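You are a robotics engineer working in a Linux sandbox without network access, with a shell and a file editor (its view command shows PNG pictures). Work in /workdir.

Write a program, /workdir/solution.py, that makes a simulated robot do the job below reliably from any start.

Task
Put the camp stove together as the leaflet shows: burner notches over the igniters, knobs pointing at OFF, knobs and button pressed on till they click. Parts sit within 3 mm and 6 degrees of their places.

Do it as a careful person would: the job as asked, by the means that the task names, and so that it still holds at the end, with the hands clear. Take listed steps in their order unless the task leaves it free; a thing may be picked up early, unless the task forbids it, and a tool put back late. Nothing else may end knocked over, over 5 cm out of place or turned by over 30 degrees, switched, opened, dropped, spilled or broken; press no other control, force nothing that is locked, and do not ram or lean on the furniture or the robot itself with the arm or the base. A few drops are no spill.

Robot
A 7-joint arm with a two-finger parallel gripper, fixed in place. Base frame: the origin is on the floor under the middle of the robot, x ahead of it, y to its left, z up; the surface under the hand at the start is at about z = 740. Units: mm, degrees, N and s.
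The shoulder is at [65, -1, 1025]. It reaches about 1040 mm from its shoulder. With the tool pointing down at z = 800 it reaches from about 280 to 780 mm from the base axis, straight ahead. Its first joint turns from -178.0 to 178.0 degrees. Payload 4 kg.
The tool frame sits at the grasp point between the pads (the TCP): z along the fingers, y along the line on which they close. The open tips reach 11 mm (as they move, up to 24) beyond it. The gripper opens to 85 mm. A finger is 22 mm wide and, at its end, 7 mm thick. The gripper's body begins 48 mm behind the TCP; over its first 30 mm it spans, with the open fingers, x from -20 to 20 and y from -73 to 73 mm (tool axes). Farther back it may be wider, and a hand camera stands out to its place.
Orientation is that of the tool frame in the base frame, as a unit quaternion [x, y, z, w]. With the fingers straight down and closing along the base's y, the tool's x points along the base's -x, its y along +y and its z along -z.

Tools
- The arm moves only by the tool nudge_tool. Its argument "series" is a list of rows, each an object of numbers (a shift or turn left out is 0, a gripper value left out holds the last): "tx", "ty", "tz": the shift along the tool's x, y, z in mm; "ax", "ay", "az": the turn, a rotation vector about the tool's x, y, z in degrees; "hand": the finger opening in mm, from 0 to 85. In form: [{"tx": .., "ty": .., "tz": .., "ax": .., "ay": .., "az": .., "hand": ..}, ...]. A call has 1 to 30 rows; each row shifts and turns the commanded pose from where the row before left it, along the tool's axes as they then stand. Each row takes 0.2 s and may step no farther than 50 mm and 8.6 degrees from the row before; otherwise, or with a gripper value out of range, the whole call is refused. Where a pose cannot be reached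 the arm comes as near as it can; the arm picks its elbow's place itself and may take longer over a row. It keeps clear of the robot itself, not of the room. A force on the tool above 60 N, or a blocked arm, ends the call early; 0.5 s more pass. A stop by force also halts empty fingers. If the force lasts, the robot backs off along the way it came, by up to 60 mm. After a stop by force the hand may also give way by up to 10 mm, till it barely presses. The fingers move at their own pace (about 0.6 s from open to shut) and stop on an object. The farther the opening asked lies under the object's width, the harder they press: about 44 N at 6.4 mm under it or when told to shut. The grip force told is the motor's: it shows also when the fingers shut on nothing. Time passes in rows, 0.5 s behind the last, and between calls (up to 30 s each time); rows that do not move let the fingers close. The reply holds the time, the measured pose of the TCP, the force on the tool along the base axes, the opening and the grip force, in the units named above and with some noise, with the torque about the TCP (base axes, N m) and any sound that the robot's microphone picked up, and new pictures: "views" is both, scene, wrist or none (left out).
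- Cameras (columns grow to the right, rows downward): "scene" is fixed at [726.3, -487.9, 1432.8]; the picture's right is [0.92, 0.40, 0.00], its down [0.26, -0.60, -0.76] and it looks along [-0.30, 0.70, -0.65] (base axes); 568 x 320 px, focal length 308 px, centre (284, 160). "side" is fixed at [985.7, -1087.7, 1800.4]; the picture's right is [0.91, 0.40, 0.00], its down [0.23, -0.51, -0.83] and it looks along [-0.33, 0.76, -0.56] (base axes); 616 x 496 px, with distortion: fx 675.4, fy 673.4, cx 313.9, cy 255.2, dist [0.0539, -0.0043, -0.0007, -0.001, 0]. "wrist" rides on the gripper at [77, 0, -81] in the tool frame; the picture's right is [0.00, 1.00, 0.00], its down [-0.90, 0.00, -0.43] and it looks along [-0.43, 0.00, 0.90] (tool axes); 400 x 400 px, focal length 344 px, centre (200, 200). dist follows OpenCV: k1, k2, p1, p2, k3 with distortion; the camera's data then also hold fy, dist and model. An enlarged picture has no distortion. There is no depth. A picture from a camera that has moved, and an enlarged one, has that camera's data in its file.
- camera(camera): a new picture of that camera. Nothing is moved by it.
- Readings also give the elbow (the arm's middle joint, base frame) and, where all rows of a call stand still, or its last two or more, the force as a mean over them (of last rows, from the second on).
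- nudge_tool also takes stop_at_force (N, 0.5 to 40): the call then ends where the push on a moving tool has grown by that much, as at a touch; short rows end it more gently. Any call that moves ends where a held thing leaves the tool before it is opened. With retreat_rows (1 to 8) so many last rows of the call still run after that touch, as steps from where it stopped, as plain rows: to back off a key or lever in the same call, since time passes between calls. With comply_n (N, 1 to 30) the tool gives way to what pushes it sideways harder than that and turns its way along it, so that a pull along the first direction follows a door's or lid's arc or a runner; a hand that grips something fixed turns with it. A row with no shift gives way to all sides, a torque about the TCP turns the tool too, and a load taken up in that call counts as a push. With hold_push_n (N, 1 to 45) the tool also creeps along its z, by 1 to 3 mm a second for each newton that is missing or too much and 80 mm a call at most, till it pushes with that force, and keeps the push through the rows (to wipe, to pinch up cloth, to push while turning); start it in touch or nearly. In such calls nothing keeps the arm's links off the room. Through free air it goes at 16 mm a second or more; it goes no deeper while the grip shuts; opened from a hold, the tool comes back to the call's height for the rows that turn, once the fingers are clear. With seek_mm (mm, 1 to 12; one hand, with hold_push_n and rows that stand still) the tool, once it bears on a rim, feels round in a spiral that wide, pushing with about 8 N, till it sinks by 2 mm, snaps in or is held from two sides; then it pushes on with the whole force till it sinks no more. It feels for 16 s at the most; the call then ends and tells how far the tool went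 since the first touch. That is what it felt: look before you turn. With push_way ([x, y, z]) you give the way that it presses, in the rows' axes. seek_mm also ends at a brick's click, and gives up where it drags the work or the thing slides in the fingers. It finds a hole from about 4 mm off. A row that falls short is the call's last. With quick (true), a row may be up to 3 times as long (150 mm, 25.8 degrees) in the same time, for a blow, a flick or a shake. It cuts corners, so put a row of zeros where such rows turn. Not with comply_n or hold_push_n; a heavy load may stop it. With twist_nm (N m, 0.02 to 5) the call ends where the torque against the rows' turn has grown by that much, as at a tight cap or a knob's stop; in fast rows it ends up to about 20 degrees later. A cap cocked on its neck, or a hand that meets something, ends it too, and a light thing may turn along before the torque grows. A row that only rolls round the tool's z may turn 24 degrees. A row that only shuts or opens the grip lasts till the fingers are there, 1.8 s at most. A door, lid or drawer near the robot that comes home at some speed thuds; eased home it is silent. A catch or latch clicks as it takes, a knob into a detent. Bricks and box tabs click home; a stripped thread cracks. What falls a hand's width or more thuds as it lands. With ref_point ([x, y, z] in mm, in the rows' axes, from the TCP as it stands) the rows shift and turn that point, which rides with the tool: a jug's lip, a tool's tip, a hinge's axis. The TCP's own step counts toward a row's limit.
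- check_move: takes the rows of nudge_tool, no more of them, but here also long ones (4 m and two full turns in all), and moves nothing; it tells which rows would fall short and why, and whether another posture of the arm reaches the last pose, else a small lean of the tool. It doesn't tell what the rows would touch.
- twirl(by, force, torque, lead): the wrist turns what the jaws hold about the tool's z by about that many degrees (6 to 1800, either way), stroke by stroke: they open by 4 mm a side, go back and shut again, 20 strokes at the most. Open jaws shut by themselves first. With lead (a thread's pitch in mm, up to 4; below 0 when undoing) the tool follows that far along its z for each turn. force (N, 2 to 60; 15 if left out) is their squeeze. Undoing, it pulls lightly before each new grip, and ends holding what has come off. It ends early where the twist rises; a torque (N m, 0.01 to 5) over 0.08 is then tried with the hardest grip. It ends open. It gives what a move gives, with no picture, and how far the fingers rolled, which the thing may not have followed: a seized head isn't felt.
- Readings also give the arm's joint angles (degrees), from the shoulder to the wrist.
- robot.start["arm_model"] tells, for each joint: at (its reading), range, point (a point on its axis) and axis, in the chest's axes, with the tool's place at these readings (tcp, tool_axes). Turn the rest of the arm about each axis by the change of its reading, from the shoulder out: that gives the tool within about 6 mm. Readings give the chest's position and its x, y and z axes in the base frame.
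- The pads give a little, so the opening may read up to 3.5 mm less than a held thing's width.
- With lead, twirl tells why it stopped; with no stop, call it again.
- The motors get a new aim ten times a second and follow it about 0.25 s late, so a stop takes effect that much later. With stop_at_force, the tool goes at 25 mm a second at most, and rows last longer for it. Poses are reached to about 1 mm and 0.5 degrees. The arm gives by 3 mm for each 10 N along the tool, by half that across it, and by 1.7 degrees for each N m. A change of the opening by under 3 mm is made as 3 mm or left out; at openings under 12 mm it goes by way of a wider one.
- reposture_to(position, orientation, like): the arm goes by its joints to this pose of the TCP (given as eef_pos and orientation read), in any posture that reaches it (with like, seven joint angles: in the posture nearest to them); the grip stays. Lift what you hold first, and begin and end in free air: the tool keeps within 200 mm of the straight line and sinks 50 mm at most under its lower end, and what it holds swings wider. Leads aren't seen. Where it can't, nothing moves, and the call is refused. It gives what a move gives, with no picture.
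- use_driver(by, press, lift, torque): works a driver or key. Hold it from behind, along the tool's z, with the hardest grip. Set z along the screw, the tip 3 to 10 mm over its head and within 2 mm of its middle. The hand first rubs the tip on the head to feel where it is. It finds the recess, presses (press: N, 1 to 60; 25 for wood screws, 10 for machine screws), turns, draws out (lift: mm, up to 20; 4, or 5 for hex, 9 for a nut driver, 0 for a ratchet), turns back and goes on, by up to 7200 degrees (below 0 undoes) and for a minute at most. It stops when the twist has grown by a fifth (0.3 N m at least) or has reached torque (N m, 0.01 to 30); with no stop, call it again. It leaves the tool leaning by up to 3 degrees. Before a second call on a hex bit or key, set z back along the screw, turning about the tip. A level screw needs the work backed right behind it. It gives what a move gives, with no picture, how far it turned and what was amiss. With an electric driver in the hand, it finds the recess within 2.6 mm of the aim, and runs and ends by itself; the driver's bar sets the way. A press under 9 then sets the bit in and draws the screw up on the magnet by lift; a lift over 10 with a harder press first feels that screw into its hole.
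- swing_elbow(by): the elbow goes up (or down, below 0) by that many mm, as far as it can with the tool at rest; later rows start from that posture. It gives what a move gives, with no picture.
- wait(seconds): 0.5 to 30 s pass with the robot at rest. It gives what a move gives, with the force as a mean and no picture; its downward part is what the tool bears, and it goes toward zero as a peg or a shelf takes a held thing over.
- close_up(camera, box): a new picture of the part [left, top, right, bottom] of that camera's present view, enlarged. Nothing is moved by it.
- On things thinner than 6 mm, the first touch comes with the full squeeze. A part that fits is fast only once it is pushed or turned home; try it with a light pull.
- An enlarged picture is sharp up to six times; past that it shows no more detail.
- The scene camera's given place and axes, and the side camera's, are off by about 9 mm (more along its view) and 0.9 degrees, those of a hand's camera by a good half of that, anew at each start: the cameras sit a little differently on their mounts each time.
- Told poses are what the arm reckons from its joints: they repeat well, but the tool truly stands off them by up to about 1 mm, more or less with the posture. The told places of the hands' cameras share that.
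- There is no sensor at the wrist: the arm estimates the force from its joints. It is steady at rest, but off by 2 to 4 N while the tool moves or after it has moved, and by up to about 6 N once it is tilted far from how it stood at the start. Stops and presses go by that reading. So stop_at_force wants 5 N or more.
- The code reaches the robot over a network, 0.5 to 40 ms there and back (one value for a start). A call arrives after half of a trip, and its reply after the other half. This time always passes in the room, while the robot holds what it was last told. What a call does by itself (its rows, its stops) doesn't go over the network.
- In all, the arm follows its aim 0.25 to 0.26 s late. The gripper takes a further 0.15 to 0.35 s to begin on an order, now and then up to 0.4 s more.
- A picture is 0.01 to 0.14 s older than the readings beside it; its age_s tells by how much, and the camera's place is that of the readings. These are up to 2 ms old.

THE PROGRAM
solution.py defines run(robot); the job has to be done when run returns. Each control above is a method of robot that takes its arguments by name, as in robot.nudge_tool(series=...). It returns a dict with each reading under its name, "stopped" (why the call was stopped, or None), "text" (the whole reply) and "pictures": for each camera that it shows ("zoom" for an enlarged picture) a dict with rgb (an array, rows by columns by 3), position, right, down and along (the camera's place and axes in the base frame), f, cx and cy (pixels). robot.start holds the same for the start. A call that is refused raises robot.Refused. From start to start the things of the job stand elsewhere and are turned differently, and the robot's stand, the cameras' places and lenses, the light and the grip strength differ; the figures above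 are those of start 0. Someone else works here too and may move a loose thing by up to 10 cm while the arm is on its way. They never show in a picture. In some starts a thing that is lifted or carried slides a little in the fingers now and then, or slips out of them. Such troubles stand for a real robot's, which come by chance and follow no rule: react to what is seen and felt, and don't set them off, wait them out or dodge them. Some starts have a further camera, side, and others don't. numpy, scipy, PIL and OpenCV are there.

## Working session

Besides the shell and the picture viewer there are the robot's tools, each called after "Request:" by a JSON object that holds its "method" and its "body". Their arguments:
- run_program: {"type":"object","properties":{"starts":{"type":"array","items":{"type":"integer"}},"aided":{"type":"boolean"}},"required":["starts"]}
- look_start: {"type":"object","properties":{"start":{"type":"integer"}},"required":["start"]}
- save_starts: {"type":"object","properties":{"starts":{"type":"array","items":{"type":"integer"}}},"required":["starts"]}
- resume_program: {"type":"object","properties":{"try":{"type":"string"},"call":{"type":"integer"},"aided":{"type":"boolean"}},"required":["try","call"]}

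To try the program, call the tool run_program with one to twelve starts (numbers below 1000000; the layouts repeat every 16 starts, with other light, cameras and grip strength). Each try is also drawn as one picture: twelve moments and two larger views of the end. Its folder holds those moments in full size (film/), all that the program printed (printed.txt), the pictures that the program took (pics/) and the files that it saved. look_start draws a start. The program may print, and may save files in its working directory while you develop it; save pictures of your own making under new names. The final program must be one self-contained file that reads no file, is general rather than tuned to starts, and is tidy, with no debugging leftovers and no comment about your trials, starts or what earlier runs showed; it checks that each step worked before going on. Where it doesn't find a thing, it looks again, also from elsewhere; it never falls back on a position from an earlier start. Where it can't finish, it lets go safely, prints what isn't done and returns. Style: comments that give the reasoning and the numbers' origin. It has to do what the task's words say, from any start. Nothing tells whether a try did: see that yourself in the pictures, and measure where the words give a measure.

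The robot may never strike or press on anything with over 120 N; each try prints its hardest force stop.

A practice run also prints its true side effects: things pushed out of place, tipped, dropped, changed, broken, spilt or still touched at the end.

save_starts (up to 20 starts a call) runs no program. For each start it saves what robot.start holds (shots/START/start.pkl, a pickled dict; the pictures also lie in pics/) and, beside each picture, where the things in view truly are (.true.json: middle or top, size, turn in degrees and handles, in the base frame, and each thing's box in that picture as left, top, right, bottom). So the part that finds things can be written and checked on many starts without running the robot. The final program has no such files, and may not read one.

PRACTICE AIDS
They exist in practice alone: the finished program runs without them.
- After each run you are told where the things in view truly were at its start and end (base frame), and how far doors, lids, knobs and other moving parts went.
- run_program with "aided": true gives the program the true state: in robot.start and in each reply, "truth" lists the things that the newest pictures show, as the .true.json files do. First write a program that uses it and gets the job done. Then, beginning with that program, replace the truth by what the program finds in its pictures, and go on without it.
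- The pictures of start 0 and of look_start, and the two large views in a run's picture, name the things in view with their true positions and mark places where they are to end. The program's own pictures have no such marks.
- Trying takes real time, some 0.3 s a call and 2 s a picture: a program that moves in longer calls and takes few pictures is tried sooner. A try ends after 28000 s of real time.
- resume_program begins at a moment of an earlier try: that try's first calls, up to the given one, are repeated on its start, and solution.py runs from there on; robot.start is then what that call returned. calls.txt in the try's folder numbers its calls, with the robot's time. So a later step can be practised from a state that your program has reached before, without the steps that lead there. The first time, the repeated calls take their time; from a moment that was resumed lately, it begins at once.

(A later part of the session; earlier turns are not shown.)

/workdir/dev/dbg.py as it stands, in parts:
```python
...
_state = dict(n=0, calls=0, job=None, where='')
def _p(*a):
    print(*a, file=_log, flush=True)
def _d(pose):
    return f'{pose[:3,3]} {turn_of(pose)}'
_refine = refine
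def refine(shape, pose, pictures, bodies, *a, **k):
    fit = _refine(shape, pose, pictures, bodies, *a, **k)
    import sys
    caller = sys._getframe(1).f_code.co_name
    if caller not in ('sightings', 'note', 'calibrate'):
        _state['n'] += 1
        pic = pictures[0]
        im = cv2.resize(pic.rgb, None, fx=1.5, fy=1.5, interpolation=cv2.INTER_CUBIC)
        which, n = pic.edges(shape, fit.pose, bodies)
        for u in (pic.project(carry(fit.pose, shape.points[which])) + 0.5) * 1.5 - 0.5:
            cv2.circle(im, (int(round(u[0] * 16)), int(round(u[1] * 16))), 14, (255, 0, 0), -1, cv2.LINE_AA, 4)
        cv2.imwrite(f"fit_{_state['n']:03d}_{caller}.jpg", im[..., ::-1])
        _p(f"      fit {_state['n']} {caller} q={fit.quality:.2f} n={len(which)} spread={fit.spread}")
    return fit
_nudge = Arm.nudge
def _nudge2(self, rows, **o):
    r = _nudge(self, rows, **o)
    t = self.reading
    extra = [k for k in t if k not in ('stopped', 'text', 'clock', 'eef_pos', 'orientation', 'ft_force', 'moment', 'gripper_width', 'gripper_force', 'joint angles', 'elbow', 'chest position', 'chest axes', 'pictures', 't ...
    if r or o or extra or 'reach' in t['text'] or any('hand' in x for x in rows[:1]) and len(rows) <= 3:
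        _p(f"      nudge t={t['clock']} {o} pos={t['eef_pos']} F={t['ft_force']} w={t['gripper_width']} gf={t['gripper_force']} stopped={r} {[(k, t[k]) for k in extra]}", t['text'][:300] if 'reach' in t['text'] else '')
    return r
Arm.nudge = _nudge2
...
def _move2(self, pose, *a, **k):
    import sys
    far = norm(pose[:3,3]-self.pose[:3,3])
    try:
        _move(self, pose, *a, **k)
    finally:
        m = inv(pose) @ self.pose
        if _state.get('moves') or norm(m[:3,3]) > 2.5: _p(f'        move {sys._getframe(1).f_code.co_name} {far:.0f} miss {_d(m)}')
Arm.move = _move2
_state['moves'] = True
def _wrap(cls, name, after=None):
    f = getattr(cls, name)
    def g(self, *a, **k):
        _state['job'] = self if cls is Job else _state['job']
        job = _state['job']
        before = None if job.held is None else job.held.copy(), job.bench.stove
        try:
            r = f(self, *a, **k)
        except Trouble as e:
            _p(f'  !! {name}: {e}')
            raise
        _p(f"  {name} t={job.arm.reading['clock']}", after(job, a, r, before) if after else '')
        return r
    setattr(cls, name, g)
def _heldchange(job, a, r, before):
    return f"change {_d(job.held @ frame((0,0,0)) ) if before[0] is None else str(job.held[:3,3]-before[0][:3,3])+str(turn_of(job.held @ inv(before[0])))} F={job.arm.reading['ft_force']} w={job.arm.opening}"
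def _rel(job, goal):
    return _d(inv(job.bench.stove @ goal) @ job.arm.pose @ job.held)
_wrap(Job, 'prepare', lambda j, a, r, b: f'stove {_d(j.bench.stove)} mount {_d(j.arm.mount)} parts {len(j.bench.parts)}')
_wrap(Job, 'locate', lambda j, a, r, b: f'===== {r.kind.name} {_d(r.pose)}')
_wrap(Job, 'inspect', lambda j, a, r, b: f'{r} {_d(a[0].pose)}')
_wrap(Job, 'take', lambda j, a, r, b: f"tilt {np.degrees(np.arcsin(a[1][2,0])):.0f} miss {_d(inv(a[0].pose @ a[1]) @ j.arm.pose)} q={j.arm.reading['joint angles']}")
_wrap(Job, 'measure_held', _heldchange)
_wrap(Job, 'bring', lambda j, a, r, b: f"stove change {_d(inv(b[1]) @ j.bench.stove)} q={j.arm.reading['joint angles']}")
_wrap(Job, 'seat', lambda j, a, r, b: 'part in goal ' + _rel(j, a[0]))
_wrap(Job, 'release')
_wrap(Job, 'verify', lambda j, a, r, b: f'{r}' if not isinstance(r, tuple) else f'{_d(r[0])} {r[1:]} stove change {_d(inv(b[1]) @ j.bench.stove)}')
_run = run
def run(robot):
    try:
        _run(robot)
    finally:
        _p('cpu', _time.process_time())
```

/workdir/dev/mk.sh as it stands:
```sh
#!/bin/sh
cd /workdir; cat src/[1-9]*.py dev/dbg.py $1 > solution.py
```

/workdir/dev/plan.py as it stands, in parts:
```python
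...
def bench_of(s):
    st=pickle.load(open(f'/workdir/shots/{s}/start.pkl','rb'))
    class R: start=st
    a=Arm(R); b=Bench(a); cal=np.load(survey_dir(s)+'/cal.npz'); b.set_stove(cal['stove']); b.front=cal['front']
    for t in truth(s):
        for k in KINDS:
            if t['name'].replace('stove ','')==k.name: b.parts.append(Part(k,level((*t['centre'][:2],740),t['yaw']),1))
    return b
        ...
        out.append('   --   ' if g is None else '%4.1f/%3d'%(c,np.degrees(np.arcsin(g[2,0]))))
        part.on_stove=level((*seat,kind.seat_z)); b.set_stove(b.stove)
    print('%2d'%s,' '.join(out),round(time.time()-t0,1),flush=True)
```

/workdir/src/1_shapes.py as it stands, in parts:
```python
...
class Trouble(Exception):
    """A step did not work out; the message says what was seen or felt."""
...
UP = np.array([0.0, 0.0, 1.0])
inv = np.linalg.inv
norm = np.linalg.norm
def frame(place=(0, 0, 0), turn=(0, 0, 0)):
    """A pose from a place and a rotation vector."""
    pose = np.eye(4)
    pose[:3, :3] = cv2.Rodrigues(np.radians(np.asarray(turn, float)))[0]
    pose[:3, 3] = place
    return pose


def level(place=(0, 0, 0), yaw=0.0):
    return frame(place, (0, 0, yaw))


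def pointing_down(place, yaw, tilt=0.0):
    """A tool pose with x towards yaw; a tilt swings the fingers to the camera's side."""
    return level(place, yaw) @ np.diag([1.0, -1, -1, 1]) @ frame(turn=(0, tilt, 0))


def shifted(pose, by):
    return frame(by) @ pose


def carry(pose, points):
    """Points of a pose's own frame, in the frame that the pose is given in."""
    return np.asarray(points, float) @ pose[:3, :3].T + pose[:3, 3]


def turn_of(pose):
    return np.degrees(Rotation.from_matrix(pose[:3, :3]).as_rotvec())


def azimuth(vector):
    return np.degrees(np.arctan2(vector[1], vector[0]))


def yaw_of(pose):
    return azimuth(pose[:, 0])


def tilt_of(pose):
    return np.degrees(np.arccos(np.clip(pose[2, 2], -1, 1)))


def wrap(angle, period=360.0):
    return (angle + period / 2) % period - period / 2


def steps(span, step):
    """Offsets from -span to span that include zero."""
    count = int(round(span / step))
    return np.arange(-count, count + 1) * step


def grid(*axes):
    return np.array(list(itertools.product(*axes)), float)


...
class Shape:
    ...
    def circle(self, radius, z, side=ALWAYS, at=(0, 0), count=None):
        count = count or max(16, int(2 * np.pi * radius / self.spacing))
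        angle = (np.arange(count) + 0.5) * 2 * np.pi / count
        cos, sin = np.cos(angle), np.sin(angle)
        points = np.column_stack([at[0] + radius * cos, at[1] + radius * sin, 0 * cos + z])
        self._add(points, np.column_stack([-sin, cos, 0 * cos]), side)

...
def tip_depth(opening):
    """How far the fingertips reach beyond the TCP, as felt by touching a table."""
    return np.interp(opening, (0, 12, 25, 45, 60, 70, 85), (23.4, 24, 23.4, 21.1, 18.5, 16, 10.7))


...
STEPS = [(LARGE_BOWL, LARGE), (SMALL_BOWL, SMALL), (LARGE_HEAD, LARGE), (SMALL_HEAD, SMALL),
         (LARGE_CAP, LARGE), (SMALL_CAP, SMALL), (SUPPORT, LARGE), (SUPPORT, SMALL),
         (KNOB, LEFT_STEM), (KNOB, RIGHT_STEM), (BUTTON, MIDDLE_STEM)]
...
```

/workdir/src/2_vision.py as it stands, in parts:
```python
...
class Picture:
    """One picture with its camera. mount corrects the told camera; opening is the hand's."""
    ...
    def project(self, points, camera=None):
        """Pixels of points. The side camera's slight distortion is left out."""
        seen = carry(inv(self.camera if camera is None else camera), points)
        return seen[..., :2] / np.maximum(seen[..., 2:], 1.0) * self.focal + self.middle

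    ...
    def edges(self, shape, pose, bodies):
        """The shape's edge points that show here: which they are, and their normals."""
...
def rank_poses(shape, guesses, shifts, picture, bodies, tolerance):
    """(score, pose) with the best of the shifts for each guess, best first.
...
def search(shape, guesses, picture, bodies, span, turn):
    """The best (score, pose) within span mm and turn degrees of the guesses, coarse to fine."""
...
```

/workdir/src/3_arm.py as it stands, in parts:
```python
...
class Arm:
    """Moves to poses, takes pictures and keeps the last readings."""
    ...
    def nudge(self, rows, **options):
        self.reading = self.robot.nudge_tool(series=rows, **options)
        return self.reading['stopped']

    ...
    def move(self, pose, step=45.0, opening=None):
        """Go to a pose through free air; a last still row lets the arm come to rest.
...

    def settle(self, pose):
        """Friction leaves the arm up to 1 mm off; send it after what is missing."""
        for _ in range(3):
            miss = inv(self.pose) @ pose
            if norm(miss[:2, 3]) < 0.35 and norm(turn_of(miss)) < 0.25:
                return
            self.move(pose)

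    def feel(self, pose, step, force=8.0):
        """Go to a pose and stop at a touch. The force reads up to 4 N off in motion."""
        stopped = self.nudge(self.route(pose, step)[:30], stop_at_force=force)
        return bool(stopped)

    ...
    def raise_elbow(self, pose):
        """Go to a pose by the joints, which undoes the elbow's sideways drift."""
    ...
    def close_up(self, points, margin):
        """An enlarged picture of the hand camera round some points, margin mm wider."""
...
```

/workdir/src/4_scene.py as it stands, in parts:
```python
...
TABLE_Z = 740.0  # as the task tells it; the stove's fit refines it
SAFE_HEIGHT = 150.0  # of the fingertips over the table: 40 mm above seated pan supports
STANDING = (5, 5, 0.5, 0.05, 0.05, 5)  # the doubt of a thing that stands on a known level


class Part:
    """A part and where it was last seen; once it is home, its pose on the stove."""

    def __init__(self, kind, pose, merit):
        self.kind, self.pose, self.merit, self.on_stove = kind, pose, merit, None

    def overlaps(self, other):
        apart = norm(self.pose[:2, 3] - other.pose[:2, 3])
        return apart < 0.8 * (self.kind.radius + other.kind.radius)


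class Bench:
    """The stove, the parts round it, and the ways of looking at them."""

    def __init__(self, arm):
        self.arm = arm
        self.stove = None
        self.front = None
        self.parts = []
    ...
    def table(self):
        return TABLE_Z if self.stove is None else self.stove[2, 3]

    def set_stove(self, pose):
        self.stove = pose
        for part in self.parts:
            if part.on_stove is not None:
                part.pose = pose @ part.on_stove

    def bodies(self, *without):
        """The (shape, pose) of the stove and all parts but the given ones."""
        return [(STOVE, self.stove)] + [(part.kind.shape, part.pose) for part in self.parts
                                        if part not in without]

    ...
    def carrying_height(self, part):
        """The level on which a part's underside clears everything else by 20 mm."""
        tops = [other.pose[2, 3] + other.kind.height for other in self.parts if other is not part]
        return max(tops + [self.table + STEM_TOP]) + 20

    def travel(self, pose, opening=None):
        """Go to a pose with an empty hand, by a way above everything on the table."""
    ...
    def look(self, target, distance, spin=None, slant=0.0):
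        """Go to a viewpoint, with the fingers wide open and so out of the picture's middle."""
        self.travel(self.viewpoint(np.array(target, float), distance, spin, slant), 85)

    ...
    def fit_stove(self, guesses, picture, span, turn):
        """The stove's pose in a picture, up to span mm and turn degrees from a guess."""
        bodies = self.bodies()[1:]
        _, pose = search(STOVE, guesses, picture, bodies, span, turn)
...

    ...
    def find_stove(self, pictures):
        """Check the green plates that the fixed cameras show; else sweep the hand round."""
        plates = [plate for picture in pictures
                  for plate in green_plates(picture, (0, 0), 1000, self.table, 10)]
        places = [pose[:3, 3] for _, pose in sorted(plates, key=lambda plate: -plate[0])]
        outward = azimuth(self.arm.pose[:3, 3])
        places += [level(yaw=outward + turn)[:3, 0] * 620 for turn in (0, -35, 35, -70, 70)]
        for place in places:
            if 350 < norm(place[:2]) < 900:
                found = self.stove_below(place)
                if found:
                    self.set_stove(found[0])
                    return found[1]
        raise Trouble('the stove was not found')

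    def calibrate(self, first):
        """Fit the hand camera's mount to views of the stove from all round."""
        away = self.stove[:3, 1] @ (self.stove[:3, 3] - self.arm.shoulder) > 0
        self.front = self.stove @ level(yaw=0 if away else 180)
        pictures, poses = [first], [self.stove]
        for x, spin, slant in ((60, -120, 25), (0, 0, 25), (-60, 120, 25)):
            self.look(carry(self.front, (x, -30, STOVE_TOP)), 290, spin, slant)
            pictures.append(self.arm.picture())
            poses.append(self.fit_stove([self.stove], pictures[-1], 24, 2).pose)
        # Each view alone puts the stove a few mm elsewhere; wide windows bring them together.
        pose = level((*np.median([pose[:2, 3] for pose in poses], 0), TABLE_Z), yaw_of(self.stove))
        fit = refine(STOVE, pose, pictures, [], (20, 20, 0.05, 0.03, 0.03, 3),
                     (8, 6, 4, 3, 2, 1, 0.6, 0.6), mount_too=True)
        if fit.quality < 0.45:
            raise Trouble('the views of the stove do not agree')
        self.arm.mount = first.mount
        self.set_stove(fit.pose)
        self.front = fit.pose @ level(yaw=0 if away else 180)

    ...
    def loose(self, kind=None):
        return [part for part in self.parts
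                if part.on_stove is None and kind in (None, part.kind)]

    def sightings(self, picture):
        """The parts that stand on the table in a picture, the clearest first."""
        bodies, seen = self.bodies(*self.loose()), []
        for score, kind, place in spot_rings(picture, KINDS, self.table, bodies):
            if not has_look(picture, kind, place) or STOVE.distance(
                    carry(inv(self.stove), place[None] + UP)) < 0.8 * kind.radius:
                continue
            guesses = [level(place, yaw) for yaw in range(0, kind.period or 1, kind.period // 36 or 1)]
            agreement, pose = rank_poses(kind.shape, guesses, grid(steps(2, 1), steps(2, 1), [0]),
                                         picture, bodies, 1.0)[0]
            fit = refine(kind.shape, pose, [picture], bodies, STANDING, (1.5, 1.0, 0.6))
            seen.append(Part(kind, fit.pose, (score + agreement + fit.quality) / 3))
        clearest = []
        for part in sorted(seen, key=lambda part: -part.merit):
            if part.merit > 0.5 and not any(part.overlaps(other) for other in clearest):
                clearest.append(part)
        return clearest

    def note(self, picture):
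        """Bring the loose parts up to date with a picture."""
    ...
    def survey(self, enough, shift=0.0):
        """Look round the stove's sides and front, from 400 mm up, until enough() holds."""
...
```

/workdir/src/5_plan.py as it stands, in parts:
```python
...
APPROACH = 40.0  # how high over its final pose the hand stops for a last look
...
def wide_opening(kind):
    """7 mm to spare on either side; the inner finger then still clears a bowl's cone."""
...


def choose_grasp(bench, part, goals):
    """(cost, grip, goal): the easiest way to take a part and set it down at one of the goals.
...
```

View /tmp/m.png

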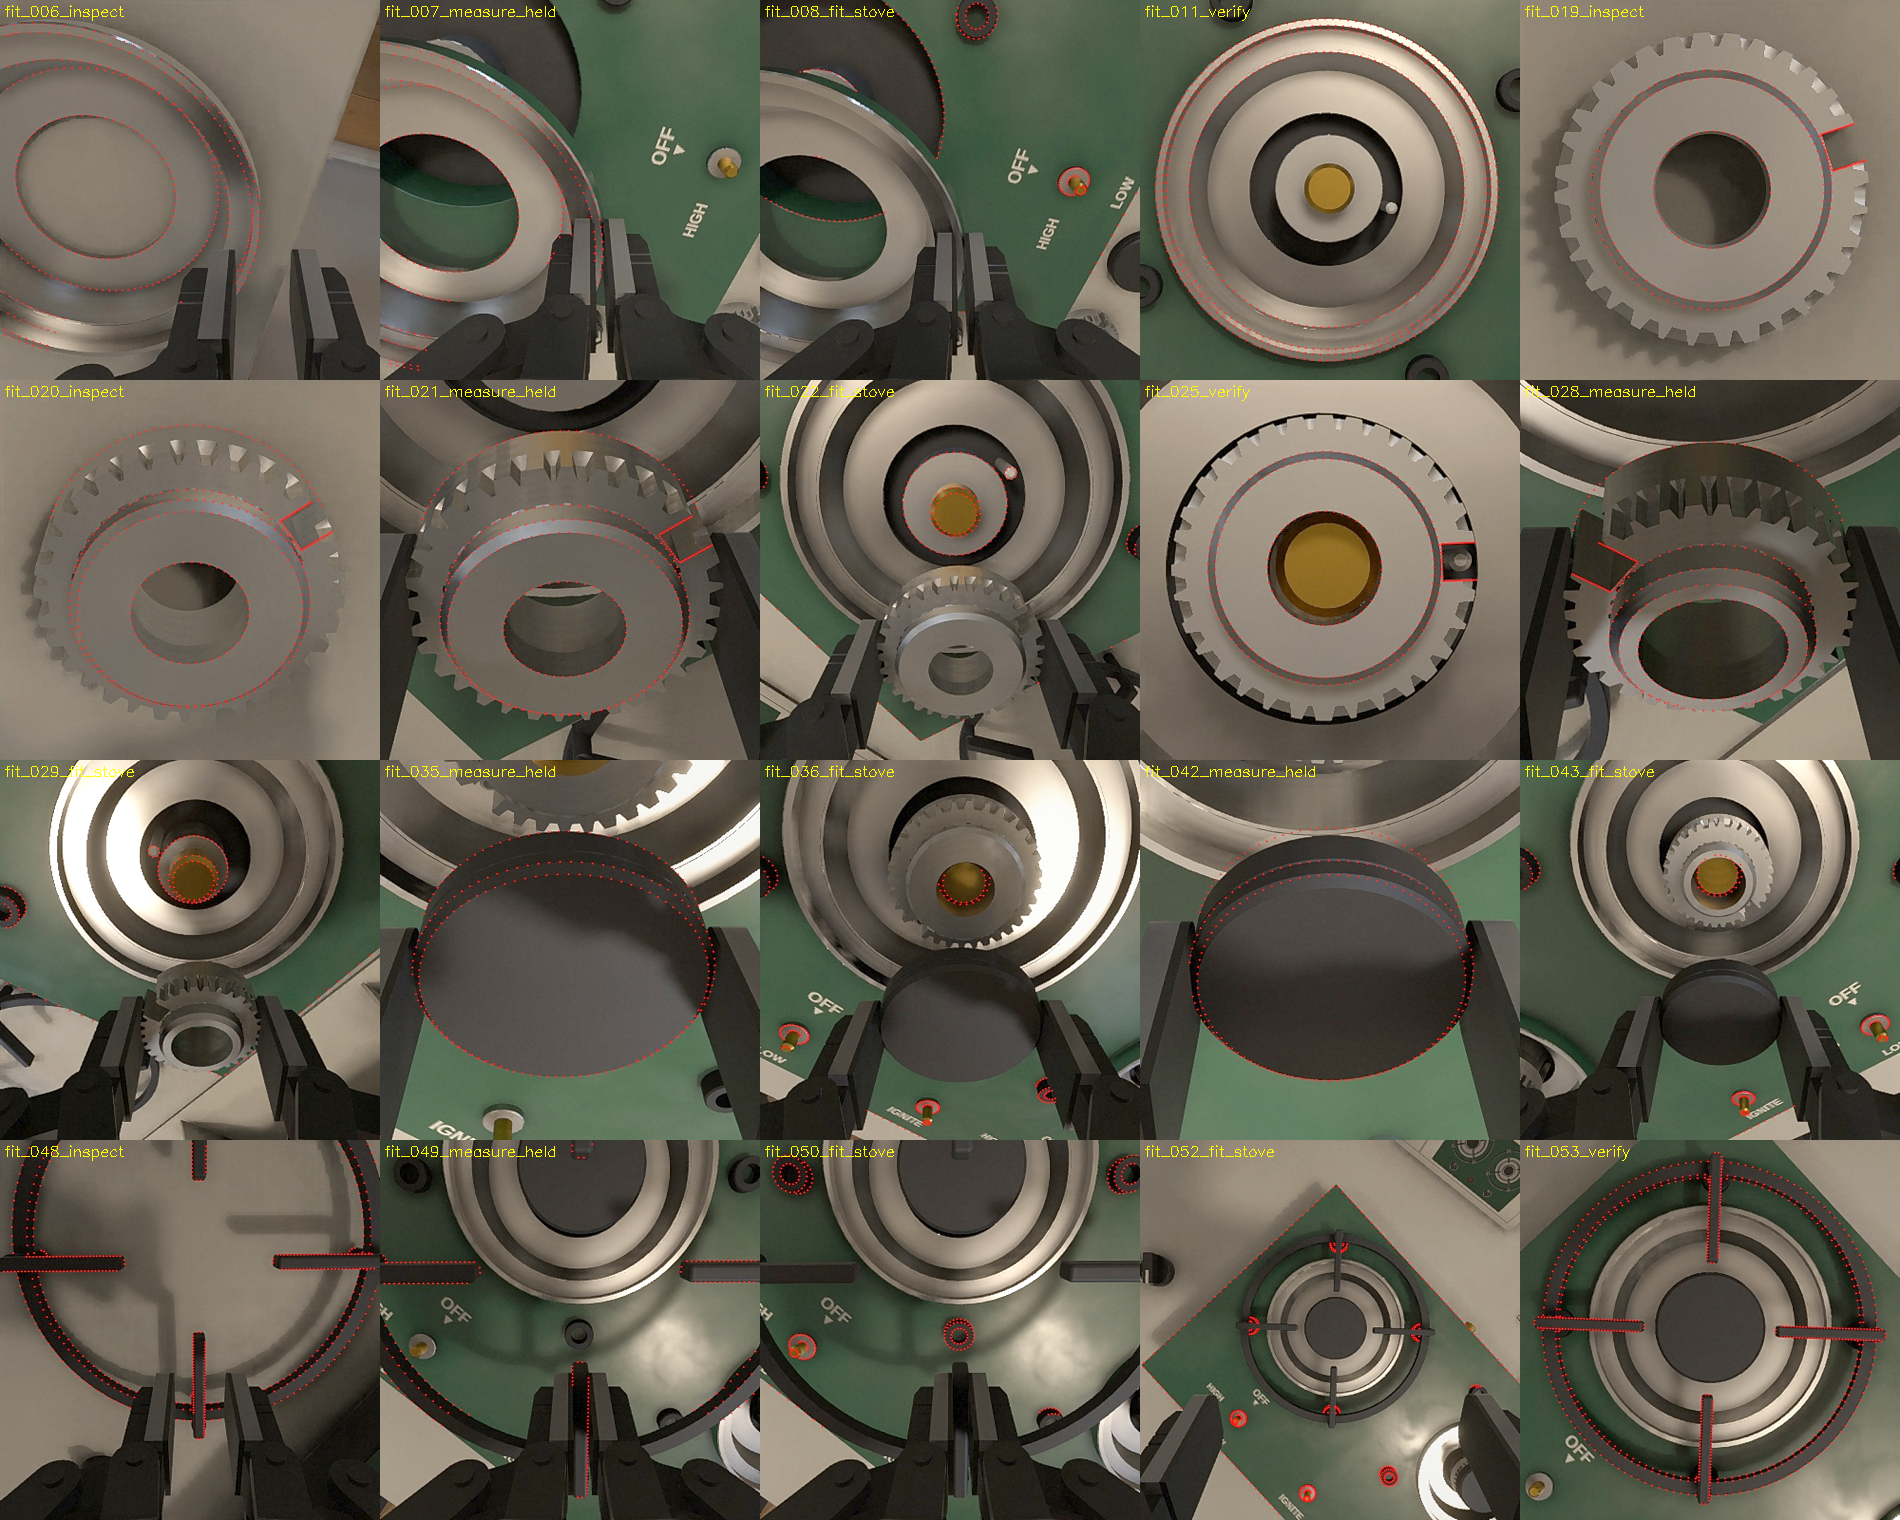

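```bash
cd /workdir; cat > src/6_job.py <<'EOF'


# ----------------------------------------------------------------------------- the job

def misfit(kind, off):
    """What is wrong with a part that stands at off from its place, or None.

    The task allows 3 mm and 6 degrees. A part that hangs on something is 6 mm or more too
    high at one side, while a single picture tells heights to about 2 mm.
    """
    aside, turned = norm(off[:2, 3]), abs(wrap(yaw_of(off), kind.period)) if kind.period else 0
    high = off[2, 3] + kind.radius * np.sin(np.radians(tilt_of(off)))
    if aside > 2.6 or turned > 4.5 or high > 4:
        return 'it sits %.1f mm aside, %.1f mm high and %.1f degrees turned' % (aside, high, turned)
    return None


class Job:
    """Fetches the parts one by one and puts them on the stove."""

    def __init__(self, robot):
        self.robot = robot
        self.arm = Arm(robot)
        self.bench = Bench(self.arm)

    def prepare(self):
        arm, bench = self.arm, self.bench
        outward = azimuth(arm.pose[:3, 3] - arm.shoulder)
        arm.raise_elbow(pointing_down(arm.pose[:3, 3], outward + 90))
        pictures = [Picture(data) for data in self.robot.start['pictures'].values()]
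        bench.calibrate(bench.find_stove(pictures))
        bench.survey(lambda: False)

    # ---- taking a part

    def locate(self, kind, seat):
        """The loose part of a kind that lies nearest to its seat, freshly seen from above."""
        arm, bench = self.arm, self.bench
        for attempt in range(6):
            if not bench.loose(kind):
                bench.survey(lambda: bench.loose(kind), shift=70.0 * (attempt % 3))
                continue
            home = carry(bench.stove, (*seat, 0))
            place = min((part.pose[:3, 3] for part in bench.loose(kind)),
                        key=lambda place: norm(place - home))
            bench.look(place, 330)
            bench.note(arm.picture())
            near = [part for part in bench.loose(kind) if norm(part.pose[:3, 3] - place) < 15]
            if near and self.inspect(near[0], 2.0, kind.period / 2):
                return near[0]
            bench.parts = [part for part in bench.parts if part not in near]
        raise Trouble('it was not found')

    def inspect(self, part, span, turn):
        """Measure a loose part in an enlarged picture; False if it is not there."""
        shape, bodies = part.kind.shape, self.bench.bodies(part)
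        picture = self.arm.close_up(carry(part.pose, shape.points), span + 5)
        _, pose = search(shape, [part.pose], picture, bodies, span, turn)
        fit = refine(shape, pose, [picture], bodies, STANDING)
        if fit.quality > 0.45:
            part.pose = fit.pose
        return fit.quality > 0.45

    def take(self, part, grip):
        arm, kind = self.arm, part.kind
        self.bench.travel(shifted(part.pose @ grip, UP * APPROACH), wide_opening(kind))
        if not self.inspect(part, 4.0, min(6.0, kind.period)):
            raise Trouble('it was no longer where it had been seen')
        target = part.pose @ grip
        arm.move(shifted(target, UP * (kind.height - kind.band[0] + 8)), 15)
        if arm.feel(target, 4):
            raise Trouble('the fingers met something on their way down')
        arm.grip(0)
        part.in_hand = inv(arm.pose) @ part.pose
        self.check_hold(part)

    def holds(self, part):
        """The pads give, so the opening may read up to 3.5 mm under the width."""
        width, squeeze = part.kind.width, self.arm.reading['gripper_force']
        return max(0.8, width - 4) < self.arm.opening < width + 3 and squeeze > 10

    def check_hold(self, part):
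        if not self.holds(part):
            raise Trouble('the fingers stood at %.1f mm, not at its width' % self.arm.opening)

    # ---- carrying it

    def measure_held(self, part):
        """Find out how a part sits between the pads, where it can slide and swing."""
        arm, shape = self.arm, part.kind.shape
        self.check_hold(part)
        picture = arm.close_up(carry(part.pose, shape.points), 10)
        pads = inv(part.in_hand) @ frame((0, 0, tip_depth(part.kind.width) - 5))
        expected = picture.tool @ part.in_hand
        for slide, swing in ((2, 4), (10, 30)):
            guesses = [expected @ pads @ frame(turn=(0, angle, 0)) @ inv(pads)
                       for angle in steps(swing, 2)]
            shifts = grid(steps(slide, 0.6), [0], steps(slide, 0.6)) @ picture.tool[:3, :3].T
            ranked = rank_poses(shape, guesses, shifts, picture, [], 0.6)
            fits = [refine(shape, pose, [picture], [], (3, 0.8, 1.5, 2, 3, 3), windows, axes=pads)
                    for pose in [expected] + [pose for _, pose in ranked[:3]]
                    for windows in ((2, 1.2, 0.6, 0.35, 0.35), (0.8, 0.5, 0.35, 0.35))]
            fit = max(fits, key=lambda fit: round(fit.quality, 2))
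            if fit.quality > 0.7:
                break
        if fit.quality < 0.4:
            raise Trouble('it could not be made out in the fingers')
        part.in_hand = inv(picture.tool) @ fit.pose

    def aim(self, part, goal, rise=0.0):
        """The tool pose that holds a part rise mm over its goal on the stove."""
        return shifted(self.bench.stove @ goal @ inv(part.in_hand), UP * rise)

    def lift(self, part):
        rise = self.bench.carrying_height(part) - part.pose[2, 3]
        if rise > 1:
            self.arm.move(shifted(self.arm.pose, UP * rise), 20)
        self.check_hold(part)

    def bring(self, part, goal):
        """Carry a part over everything to beside its seat, and measure both from there."""
        arm, bench = self.arm, self.bench
        self.lift(part)
        over = self.aim(part, goal, bench.carrying_height(part) - (bench.stove @ goal)[2, 3])
        back = -level(yaw=yaw_of(over))[:3, 0]
        arm.move(min((shifted(over, back * far) for far in (40, 20, 0)),
                     key=lambda pose: min(bench.cost(pose), 99) // 3), 35)
        self.measure_held(part)
        fit = bench.fit_stove([bench.stove], arm.picture(), 4, 0)
        if fit.quality < 0.35:
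            raise Trouble('the stove was no longer where it had been seen')
        bench.stove = fit.pose

    # ---- putting it on

    def off(self, part, goal):
        """A part's pose, seen from its goal."""
        return inv(self.bench.stove @ goal) @ part.pose

    def seat(self, part, goal):
        arm, kind = self.arm, part.kind
        arm.move(self.aim(part, goal, self.off(part, goal)[2, 3]), 20)
        arm.move(self.aim(part, goal, kind.lead + 8), 12)
        self.measure_held(part)
        arm.feel(self.aim(part, goal, kind.lead + 3), 4)
        arm.feel(self.aim(part, goal, -3), 2)
        if kind.clicks:
            self.press(part, goal)
        self.measure_held(part)
        wrong = misfit(kind, self.off(part, goal))
        if wrong:
            raise Trouble(wrong)

    def press(self, part, goal):
        arm = self.arm
        down = (-UP @ arm.pose[:3, :3]).tolist()
        for force in (14, 24, 35):
            if 'click' in arm.reading['text']:
                return
            arm.nudge([{}] * 8, hold_push_n=force, push_way=down)
        if 'click' not in arm.reading['text']:
            raise Trouble('it did not click')

    def release(self, part):
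        arm = self.arm
        part.pose, part.in_hand = part.pose, None
        arm.grip(part.kind.width + 8)
        arm.move(shifted(arm.pose, UP * APPROACH), 12)

    def verify(self, part, goal):
        """Look at a part that has been let go, and count it as done if it is in its place."""
        arm, bench, kind = self.arm, self.bench, part.kind
        bench.look(part.pose[:3, 3], 240 + kind.radius)
        bench.stove = bench.fit_stove([bench.stove], arm.picture(), 4, 0).pose
        home, bodies = bench.stove @ goal, bench.bodies(part)
        picture = arm.close_up(carry(home, kind.shape.points), 10)
        _, pose = search(kind.shape, [home], picture, bodies, 5, min(10, kind.period))
        fit = refine(kind.shape, pose, [picture], bodies, (5, 5, 2, 2, 2, 5))
        if fit.quality < 0.45:
            raise Trouble('it was not seen in its place')
        part.pose = fit.pose
        wrong = misfit(kind, self.off(part, goal))
        if wrong:
            raise Trouble(wrong)
        part.on_stove = goal

    def install(self, kind, seat):
        bench, part, goal = self.bench, None, None
        for attempt in range(5):
            try:
                if part is None or part.in_hand is None:
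                    part = self.locate(kind, seat)
                    goals = [bench.stove @ level((*seat, kind.seat_z), yaw)
                             for yaw in range(0, 360, kind.period or 15)]
                    cost, grip, goal = choose_grasp(bench, part, goals)
                    if grip is None:
                        raise Trouble('the hand cannot get at it')
                    goal = inv(bench.stove) @ goal
                    self.take(part, grip)
                self.bring(part, goal)
                self.seat(part, goal)
                self.release(part)
                self.verify(part, goal)
                return
            except Trouble as trouble:
                print(kind.name, trouble)
                last = trouble
                self.arm.nudge([{}])
                if part is not None and part.in_hand is not None and not self.holds(part):
                    self.release(part)
        raise last


def run(robot):
    job = Job(robot)
    try:
        job.prepare()
        for kind, seat in STEPS:
            job.install(kind, seat)
    except Trouble as trouble:
        print('NOT DONE', trouble)
EOF
python3 - <<'EOF'
s=open('/workdir/src/4_scene.py').read()
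a=s.index('class Part:'); b=s.index('    def overlaps')
s=s[:a]+'''class Part:
    """A part: where it was last seen, or its pose in the hand, or its pose on the stove."""

    def __init__(self, bench, kind, pose, merit):
        self.bench, self.kind, self.seen, self.merit = bench, kind, pose, merit
        self.in_hand = self.on_stove = None

    @property
    def pose(self):
        if self.in_hand is not None:
            return self.bench.arm.pose @ self.in_hand
        return self.seen if self.on_stove is None else self.bench.stove @ self.on_stove

    @pose.setter
    def pose(self, pose):
        self.seen = pose

'''+s[b:]
a=s.index('    def set_stove'); b=s.index('    def bodies')
s=s[:a]+s[b:]
s=s.replace('self.set_stove(found[0])','self.stove = found[0]').replace('self.set_stove(fit.pose)','self.stove = fit.pose')
s=s.replace('Part(kind, fit.pose','Part(self, kind, fit.pose')
s=s.replace('if part.on_stove is None and kind in','if part.on_stove is None and part.in_hand is None and kind in')
s=s.replace('STANDING = (5, 5, 0.5, 0.05, 0.05, 5)','STANDING = (5, 5, 0.01, 0.01, 0.01, 5)')
s=s.replace("return TABLE_Z if self.stove is None else self.stove[2, 3]","return TABLE_Z")
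open('/workdir/src/4_scene.py','w').write(s)
s=open('/workdir/src/3_arm.py').read()
a=s.index('    def settle'); b=s.index('    def feel')
s=s[:a]+s[b:]
open('/workdir/src/3_arm.py','w').write(s)
s=open('/workdir/src/1_shapes.py').read()
open('/workdir/src/1_shapes.py','w').write(s)
s=open('/workdir/dev/dbg.py').read()
a=s.index("def _wrap(")
s=s[:a]+'''def _wrap(cls, name, after=None):
    f = getattr(cls, name)
    def g(self, *a, **k):
        job = self
        part = a[0] if a and isinstance(a[0], Part) else None
        before = None if part is None or part.in_hand is None else part.in_hand.copy(), job.bench.stove
        _state['fits'] = []
        try:
            r = f(self, *a, **k)
        except Trouble as e:
            _flush()
            _p(f"  !! {name} t={job.arm.reading['clock']}: {e}")
            raise
        _flush()
        _p(f"  {name} t={job.arm.reading['clock']}", after(job, a, r, before) if after else '')
        return r
    setattr(cls, name, g)
def _heldchange(job, a, r, before):
    h = a[0].in_hand
    return f"change {h[:3,3]-before[0][:3,3]} {turn_of(h @ inv(before[0]))} F={job.arm.reading['ft_force']} w={job.arm.opening}"
_wrap(Job, 'prepare', lambda j, a, r, b: f'stove {_d(j.bench.stove)} mount {_d(j.arm.mount)} parts {len(j.bench.parts)}')
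_wrap(Job, 'locate', lambda j, a, r, b: f'===== {r.kind.name} {_d(r.pose)}')
_wrap(Job, 'inspect', lambda j, a, r, b: f'{r} {_d(a[0].pose)}')
_wrap(Job, 'take', lambda j, a, r, b: f"tilt {np.degrees(np.arcsin(a[1][2,0])):.0f} miss {_d(inv(a[0].seen @ a[1]) @ j.arm.pose)} q={j.arm.reading['joint angles']}")
_wrap(Job, 'measure_held', _heldchange)
_wrap(Job, 'bring', lambda j, a, r, b: f"stove change {_d(inv(b[1]) @ j.bench.stove)} q={j.arm.reading['joint angles']}")
_wrap(Job, 'seat', lambda j, a, r, b: 'part in goal ' + _d(j.off(a[0], a[1])))
_wrap(Job, 'release')
_wrap(Job, 'verify', lambda j, a, r, b: f'{_d(inv(j.bench.stove @ a[1]) @ a[0].seen)} stove change {_d(inv(b[1]) @ j.bench.stove)}')
_run = run
def run(robot):
    try:
        _run(robot)
    finally:
        _p('cpu', _time.process_time())
'''
a=s.index("_refine = refine"); b=s.index("_nudge = Arm.nudge")
s=s[:a]+'''_refine = refine
_pending = []
def _flush():
    if not _pending: return
    fit, shape, pic, bodies, caller = max(_pending, key=lambda e: round(e[0].quality, 2))
    qs = ' '.join('%.2f' % e[0].quality for e in _pending)
    _pending.clear()
    _state['n'] += 1
    im = cv2.resize(pic.rgb, None, fx=1.5, fy=1.5, interpolation=cv2.INTER_CUBIC)
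    which, n = pic.edges(shape, fit.pose, bodies)
    for u in (pic.project(carry(fit.pose, shape.points[which])) + 0.5) * 1.5 - 0.5:
        cv2.circle(im, (int(round(u[0] * 16)), int(round(u[1] * 16))), 14, (255, 0, 0), -1, cv2.LINE_AA, 4)
    cv2.imwrite(f"fit_{_state['n']:03d}_{caller}.jpg", im[..., ::-1])
    _p(f"      fit {_state['n']} {caller} q={fit.quality:.2f} n={len(which)} ({qs}) spread={fit.spread}")
def refine(shape, pose, pictures, bodies, *a, **k):
    fit = _refine(shape, pose, pictures, bodies, *a, **k)
    import sys
    caller = sys._getframe(1).f_code.co_name
    if caller not in ('sightings', 'note', 'calibrate'):
        if _pending and (_pending[0][2] is not pictures[0] or _pending[0][1] is not shape): _flush()
        _pending.append((fit, shape, pictures[0], bodies, caller))
    return fit
'''+s[b:]
s=s.replace("_state['moves'] = True","_state['moves'] = False").replace("norm(m[:3,3]) > 2.5","norm(m[:3,3]) > 4")
s=s.replace("    r = _nudge(self, rows, **o)\n","    _flush()\n    r = _nudge(self, rows, **o)\n")
s=s.replace("not k.startswith('joints allow')]","not k.startswith('joints allow') and k != 'mean force']")
s=s.replace("stopped={r} ","stopped={r and r[:110]} ")
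open('/workdir/dev/dbg.py','w').write(s)
for f in ('plan','det2'):
    s=open(f'/workdir/dev/{f}.py').read()
    s=s.replace("b.set_stove(cal['stove'])","b.stove=cal['stove']").replace("; b.set_stove(b.stove)","").replace("Part(k,","Part(b,k,")
    open(f'/workdir/dev/{f}.py','w').write(s)
EOF
dev/mk.sh
```

```text
(no output)
```

Request:
{"method": "run_program", "body": {"starts": [0,4]}}

```text
start 0: the program ran to its end; ended at 445 s after 318 calls; force stops 0; side effects: cs knob left is still touched; picture: runs/011_start0/film.png
truly, at the start (base frame, mm): camp stove middle [468.0, 401.0, 782.0], turned -43.0 degrees; large drip bowl middle [-22.0, 587.0, 753.0], turned -127.0 degrees; large burner head middle [122.0, 431.0, 750.0], turned 39.0 degrees; large flame cap middle [181.0, 358.0, 746.0], turned -8.0 degrees; pan support middle [276.0, 686.0, 761.0], turned 38.0 degrees; small drip bowl middle [629.0, -50.0, 753.0], turned -90.0 degrees; small burner head middle [343.0, 195.0, 750.0], turned -105.0 degrees; small flame cap middle [461.0, 94.0, 746.0], turned -56.0 degrees; pan support middle [746.0, 202.0, 761.0], turned -33.0 degrees; stove knob middle [193.0, 547.0, 754.0], turned -177.0 degrees; stove knob middle [596.0, 88.0, 754.0], turned -132.0 degrees; igniter button middle [831.0, 45.0, 749.0], turned 158.0 degrees
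truly, at the end (base frame, mm): camp stove middle [468.0, 401.0, 782.0], turned -43.0 degrees; large drip bowl middle [412.0, 491.0, 807.0], turned -125.0 degrees; large burner head middle [412.0, 492.0, 820.0], turned -43.0 degrees; large flame cap middle [411.0, 492.0, 830.0], turned -6.0 degrees; pan support middle [412.0, 492.0, 831.0], turned 46.0 degrees; small drip bowl middle [561.0, 350.0, 807.0], turned -90.0 degrees; small burner head middle [561.0, 350.0, 820.0], turned -44.0 degrees; small flame cap middle [562.0, 350.0, 830.0], turned -54.0 degrees; pan support middle [560.0, 350.0, 831.0], turned -44.0 degrees; stove knob middle [320.0, 395.0, 827.0], turned -43.0 degrees; stove knob middle [596.0, 88.0, 754.0], turned -132.0 degrees; igniter button middle [831.0, 45.0, 749.0], turned 158.0 degrees
pan support a move was stopped: stopped in row 7: the held thing left the tool; the commanded pose is now the measured one
knob it did not click
knob it did not click
knob it did not click
knob it did not click
knob it did not click
NOT DONE it did not click

start 4: the program ran to its end; ended at 224 s after 148 calls; force stops 0; side effects: none; picture: runs/011_start4/film.png
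truly, at the start (base frame, mm): camp stove middle [600.0, 427.0, 782.0], turned -39.0 degrees; large drip bowl middle [93.0, 614.0, 753.0], turned 134.0 degrees; large burner head middle [291.0, 366.0, 750.0], turned 136.0 degrees; large flame cap middle [266.0, 581.0, 746.0], turned 74.0 degrees; pan support middle [340.0, 737.0, 761.0], turned -48.0 degrees; small drip bowl middle [682.0, 0.0, 753.0], turned 133.0 degrees; small burner head middle [537.0, 91.0, 750.0], turned 23.0 degrees; small flame cap middle [444.0, 237.0, 746.0], turned 116.0 degrees; pan support middle [881.0, 202.0, 761.0], turned 136.0 degrees; stove knob middle [195.0, 690.0, 754.0], turned 108.0 degrees; stove knob middle [753.0, 99.0, 754.0], turned -86.0 degrees; igniter button middle [808.0, -52.0, 749.0], turned -59.0 degrees
truly, at the end (base frame, mm): camp stove middle [600.0, 427.0, 782.0], turned -39.0 degrees; large drip bowl middle [536.0, 513.0, 807.0], turned 142.0 degrees; large burner head middle [537.0, 512.0, 820.0], turned -39.0 degrees; large flame cap middle [266.0, 581.0, 746.0], turned 74.0 degrees; pan support middle [340.0, 737.0, 761.0], turned -48.0 degrees; small drip bowl middle [697.0, 383.0, 807.0], turned 139.0 degrees; small burner head middle [698.0, 384.0, 820.0], turned -39.0 degrees; small flame cap middle [444.0, 237.0, 746.0], turned 116.0 degrees; pan support middle [881.0, 202.0, 761.0], turned 136.0 degrees; stove knob middle [195.0, 690.0, 754.0], turned 108.0 degrees; stove knob middle [753.0, 99.0, 754.0], turned -86.0 degrees; igniter button middle [808.0, -52.0, 749.0], turned -59.0 degrees; press leaflet middle [955.0, 475.0, 873.0], turned 135.0 degrees
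small drip bowl it was no longer where it had been seen
small burner head the arm fell short of a pose
small burner head the arm fell short of a pose
small burner head the arm fell short of a pose
small burner head the arm fell short of a pose
small burner head the arm fell short of a pose
NOT DONE the arm fell short of a pose
```

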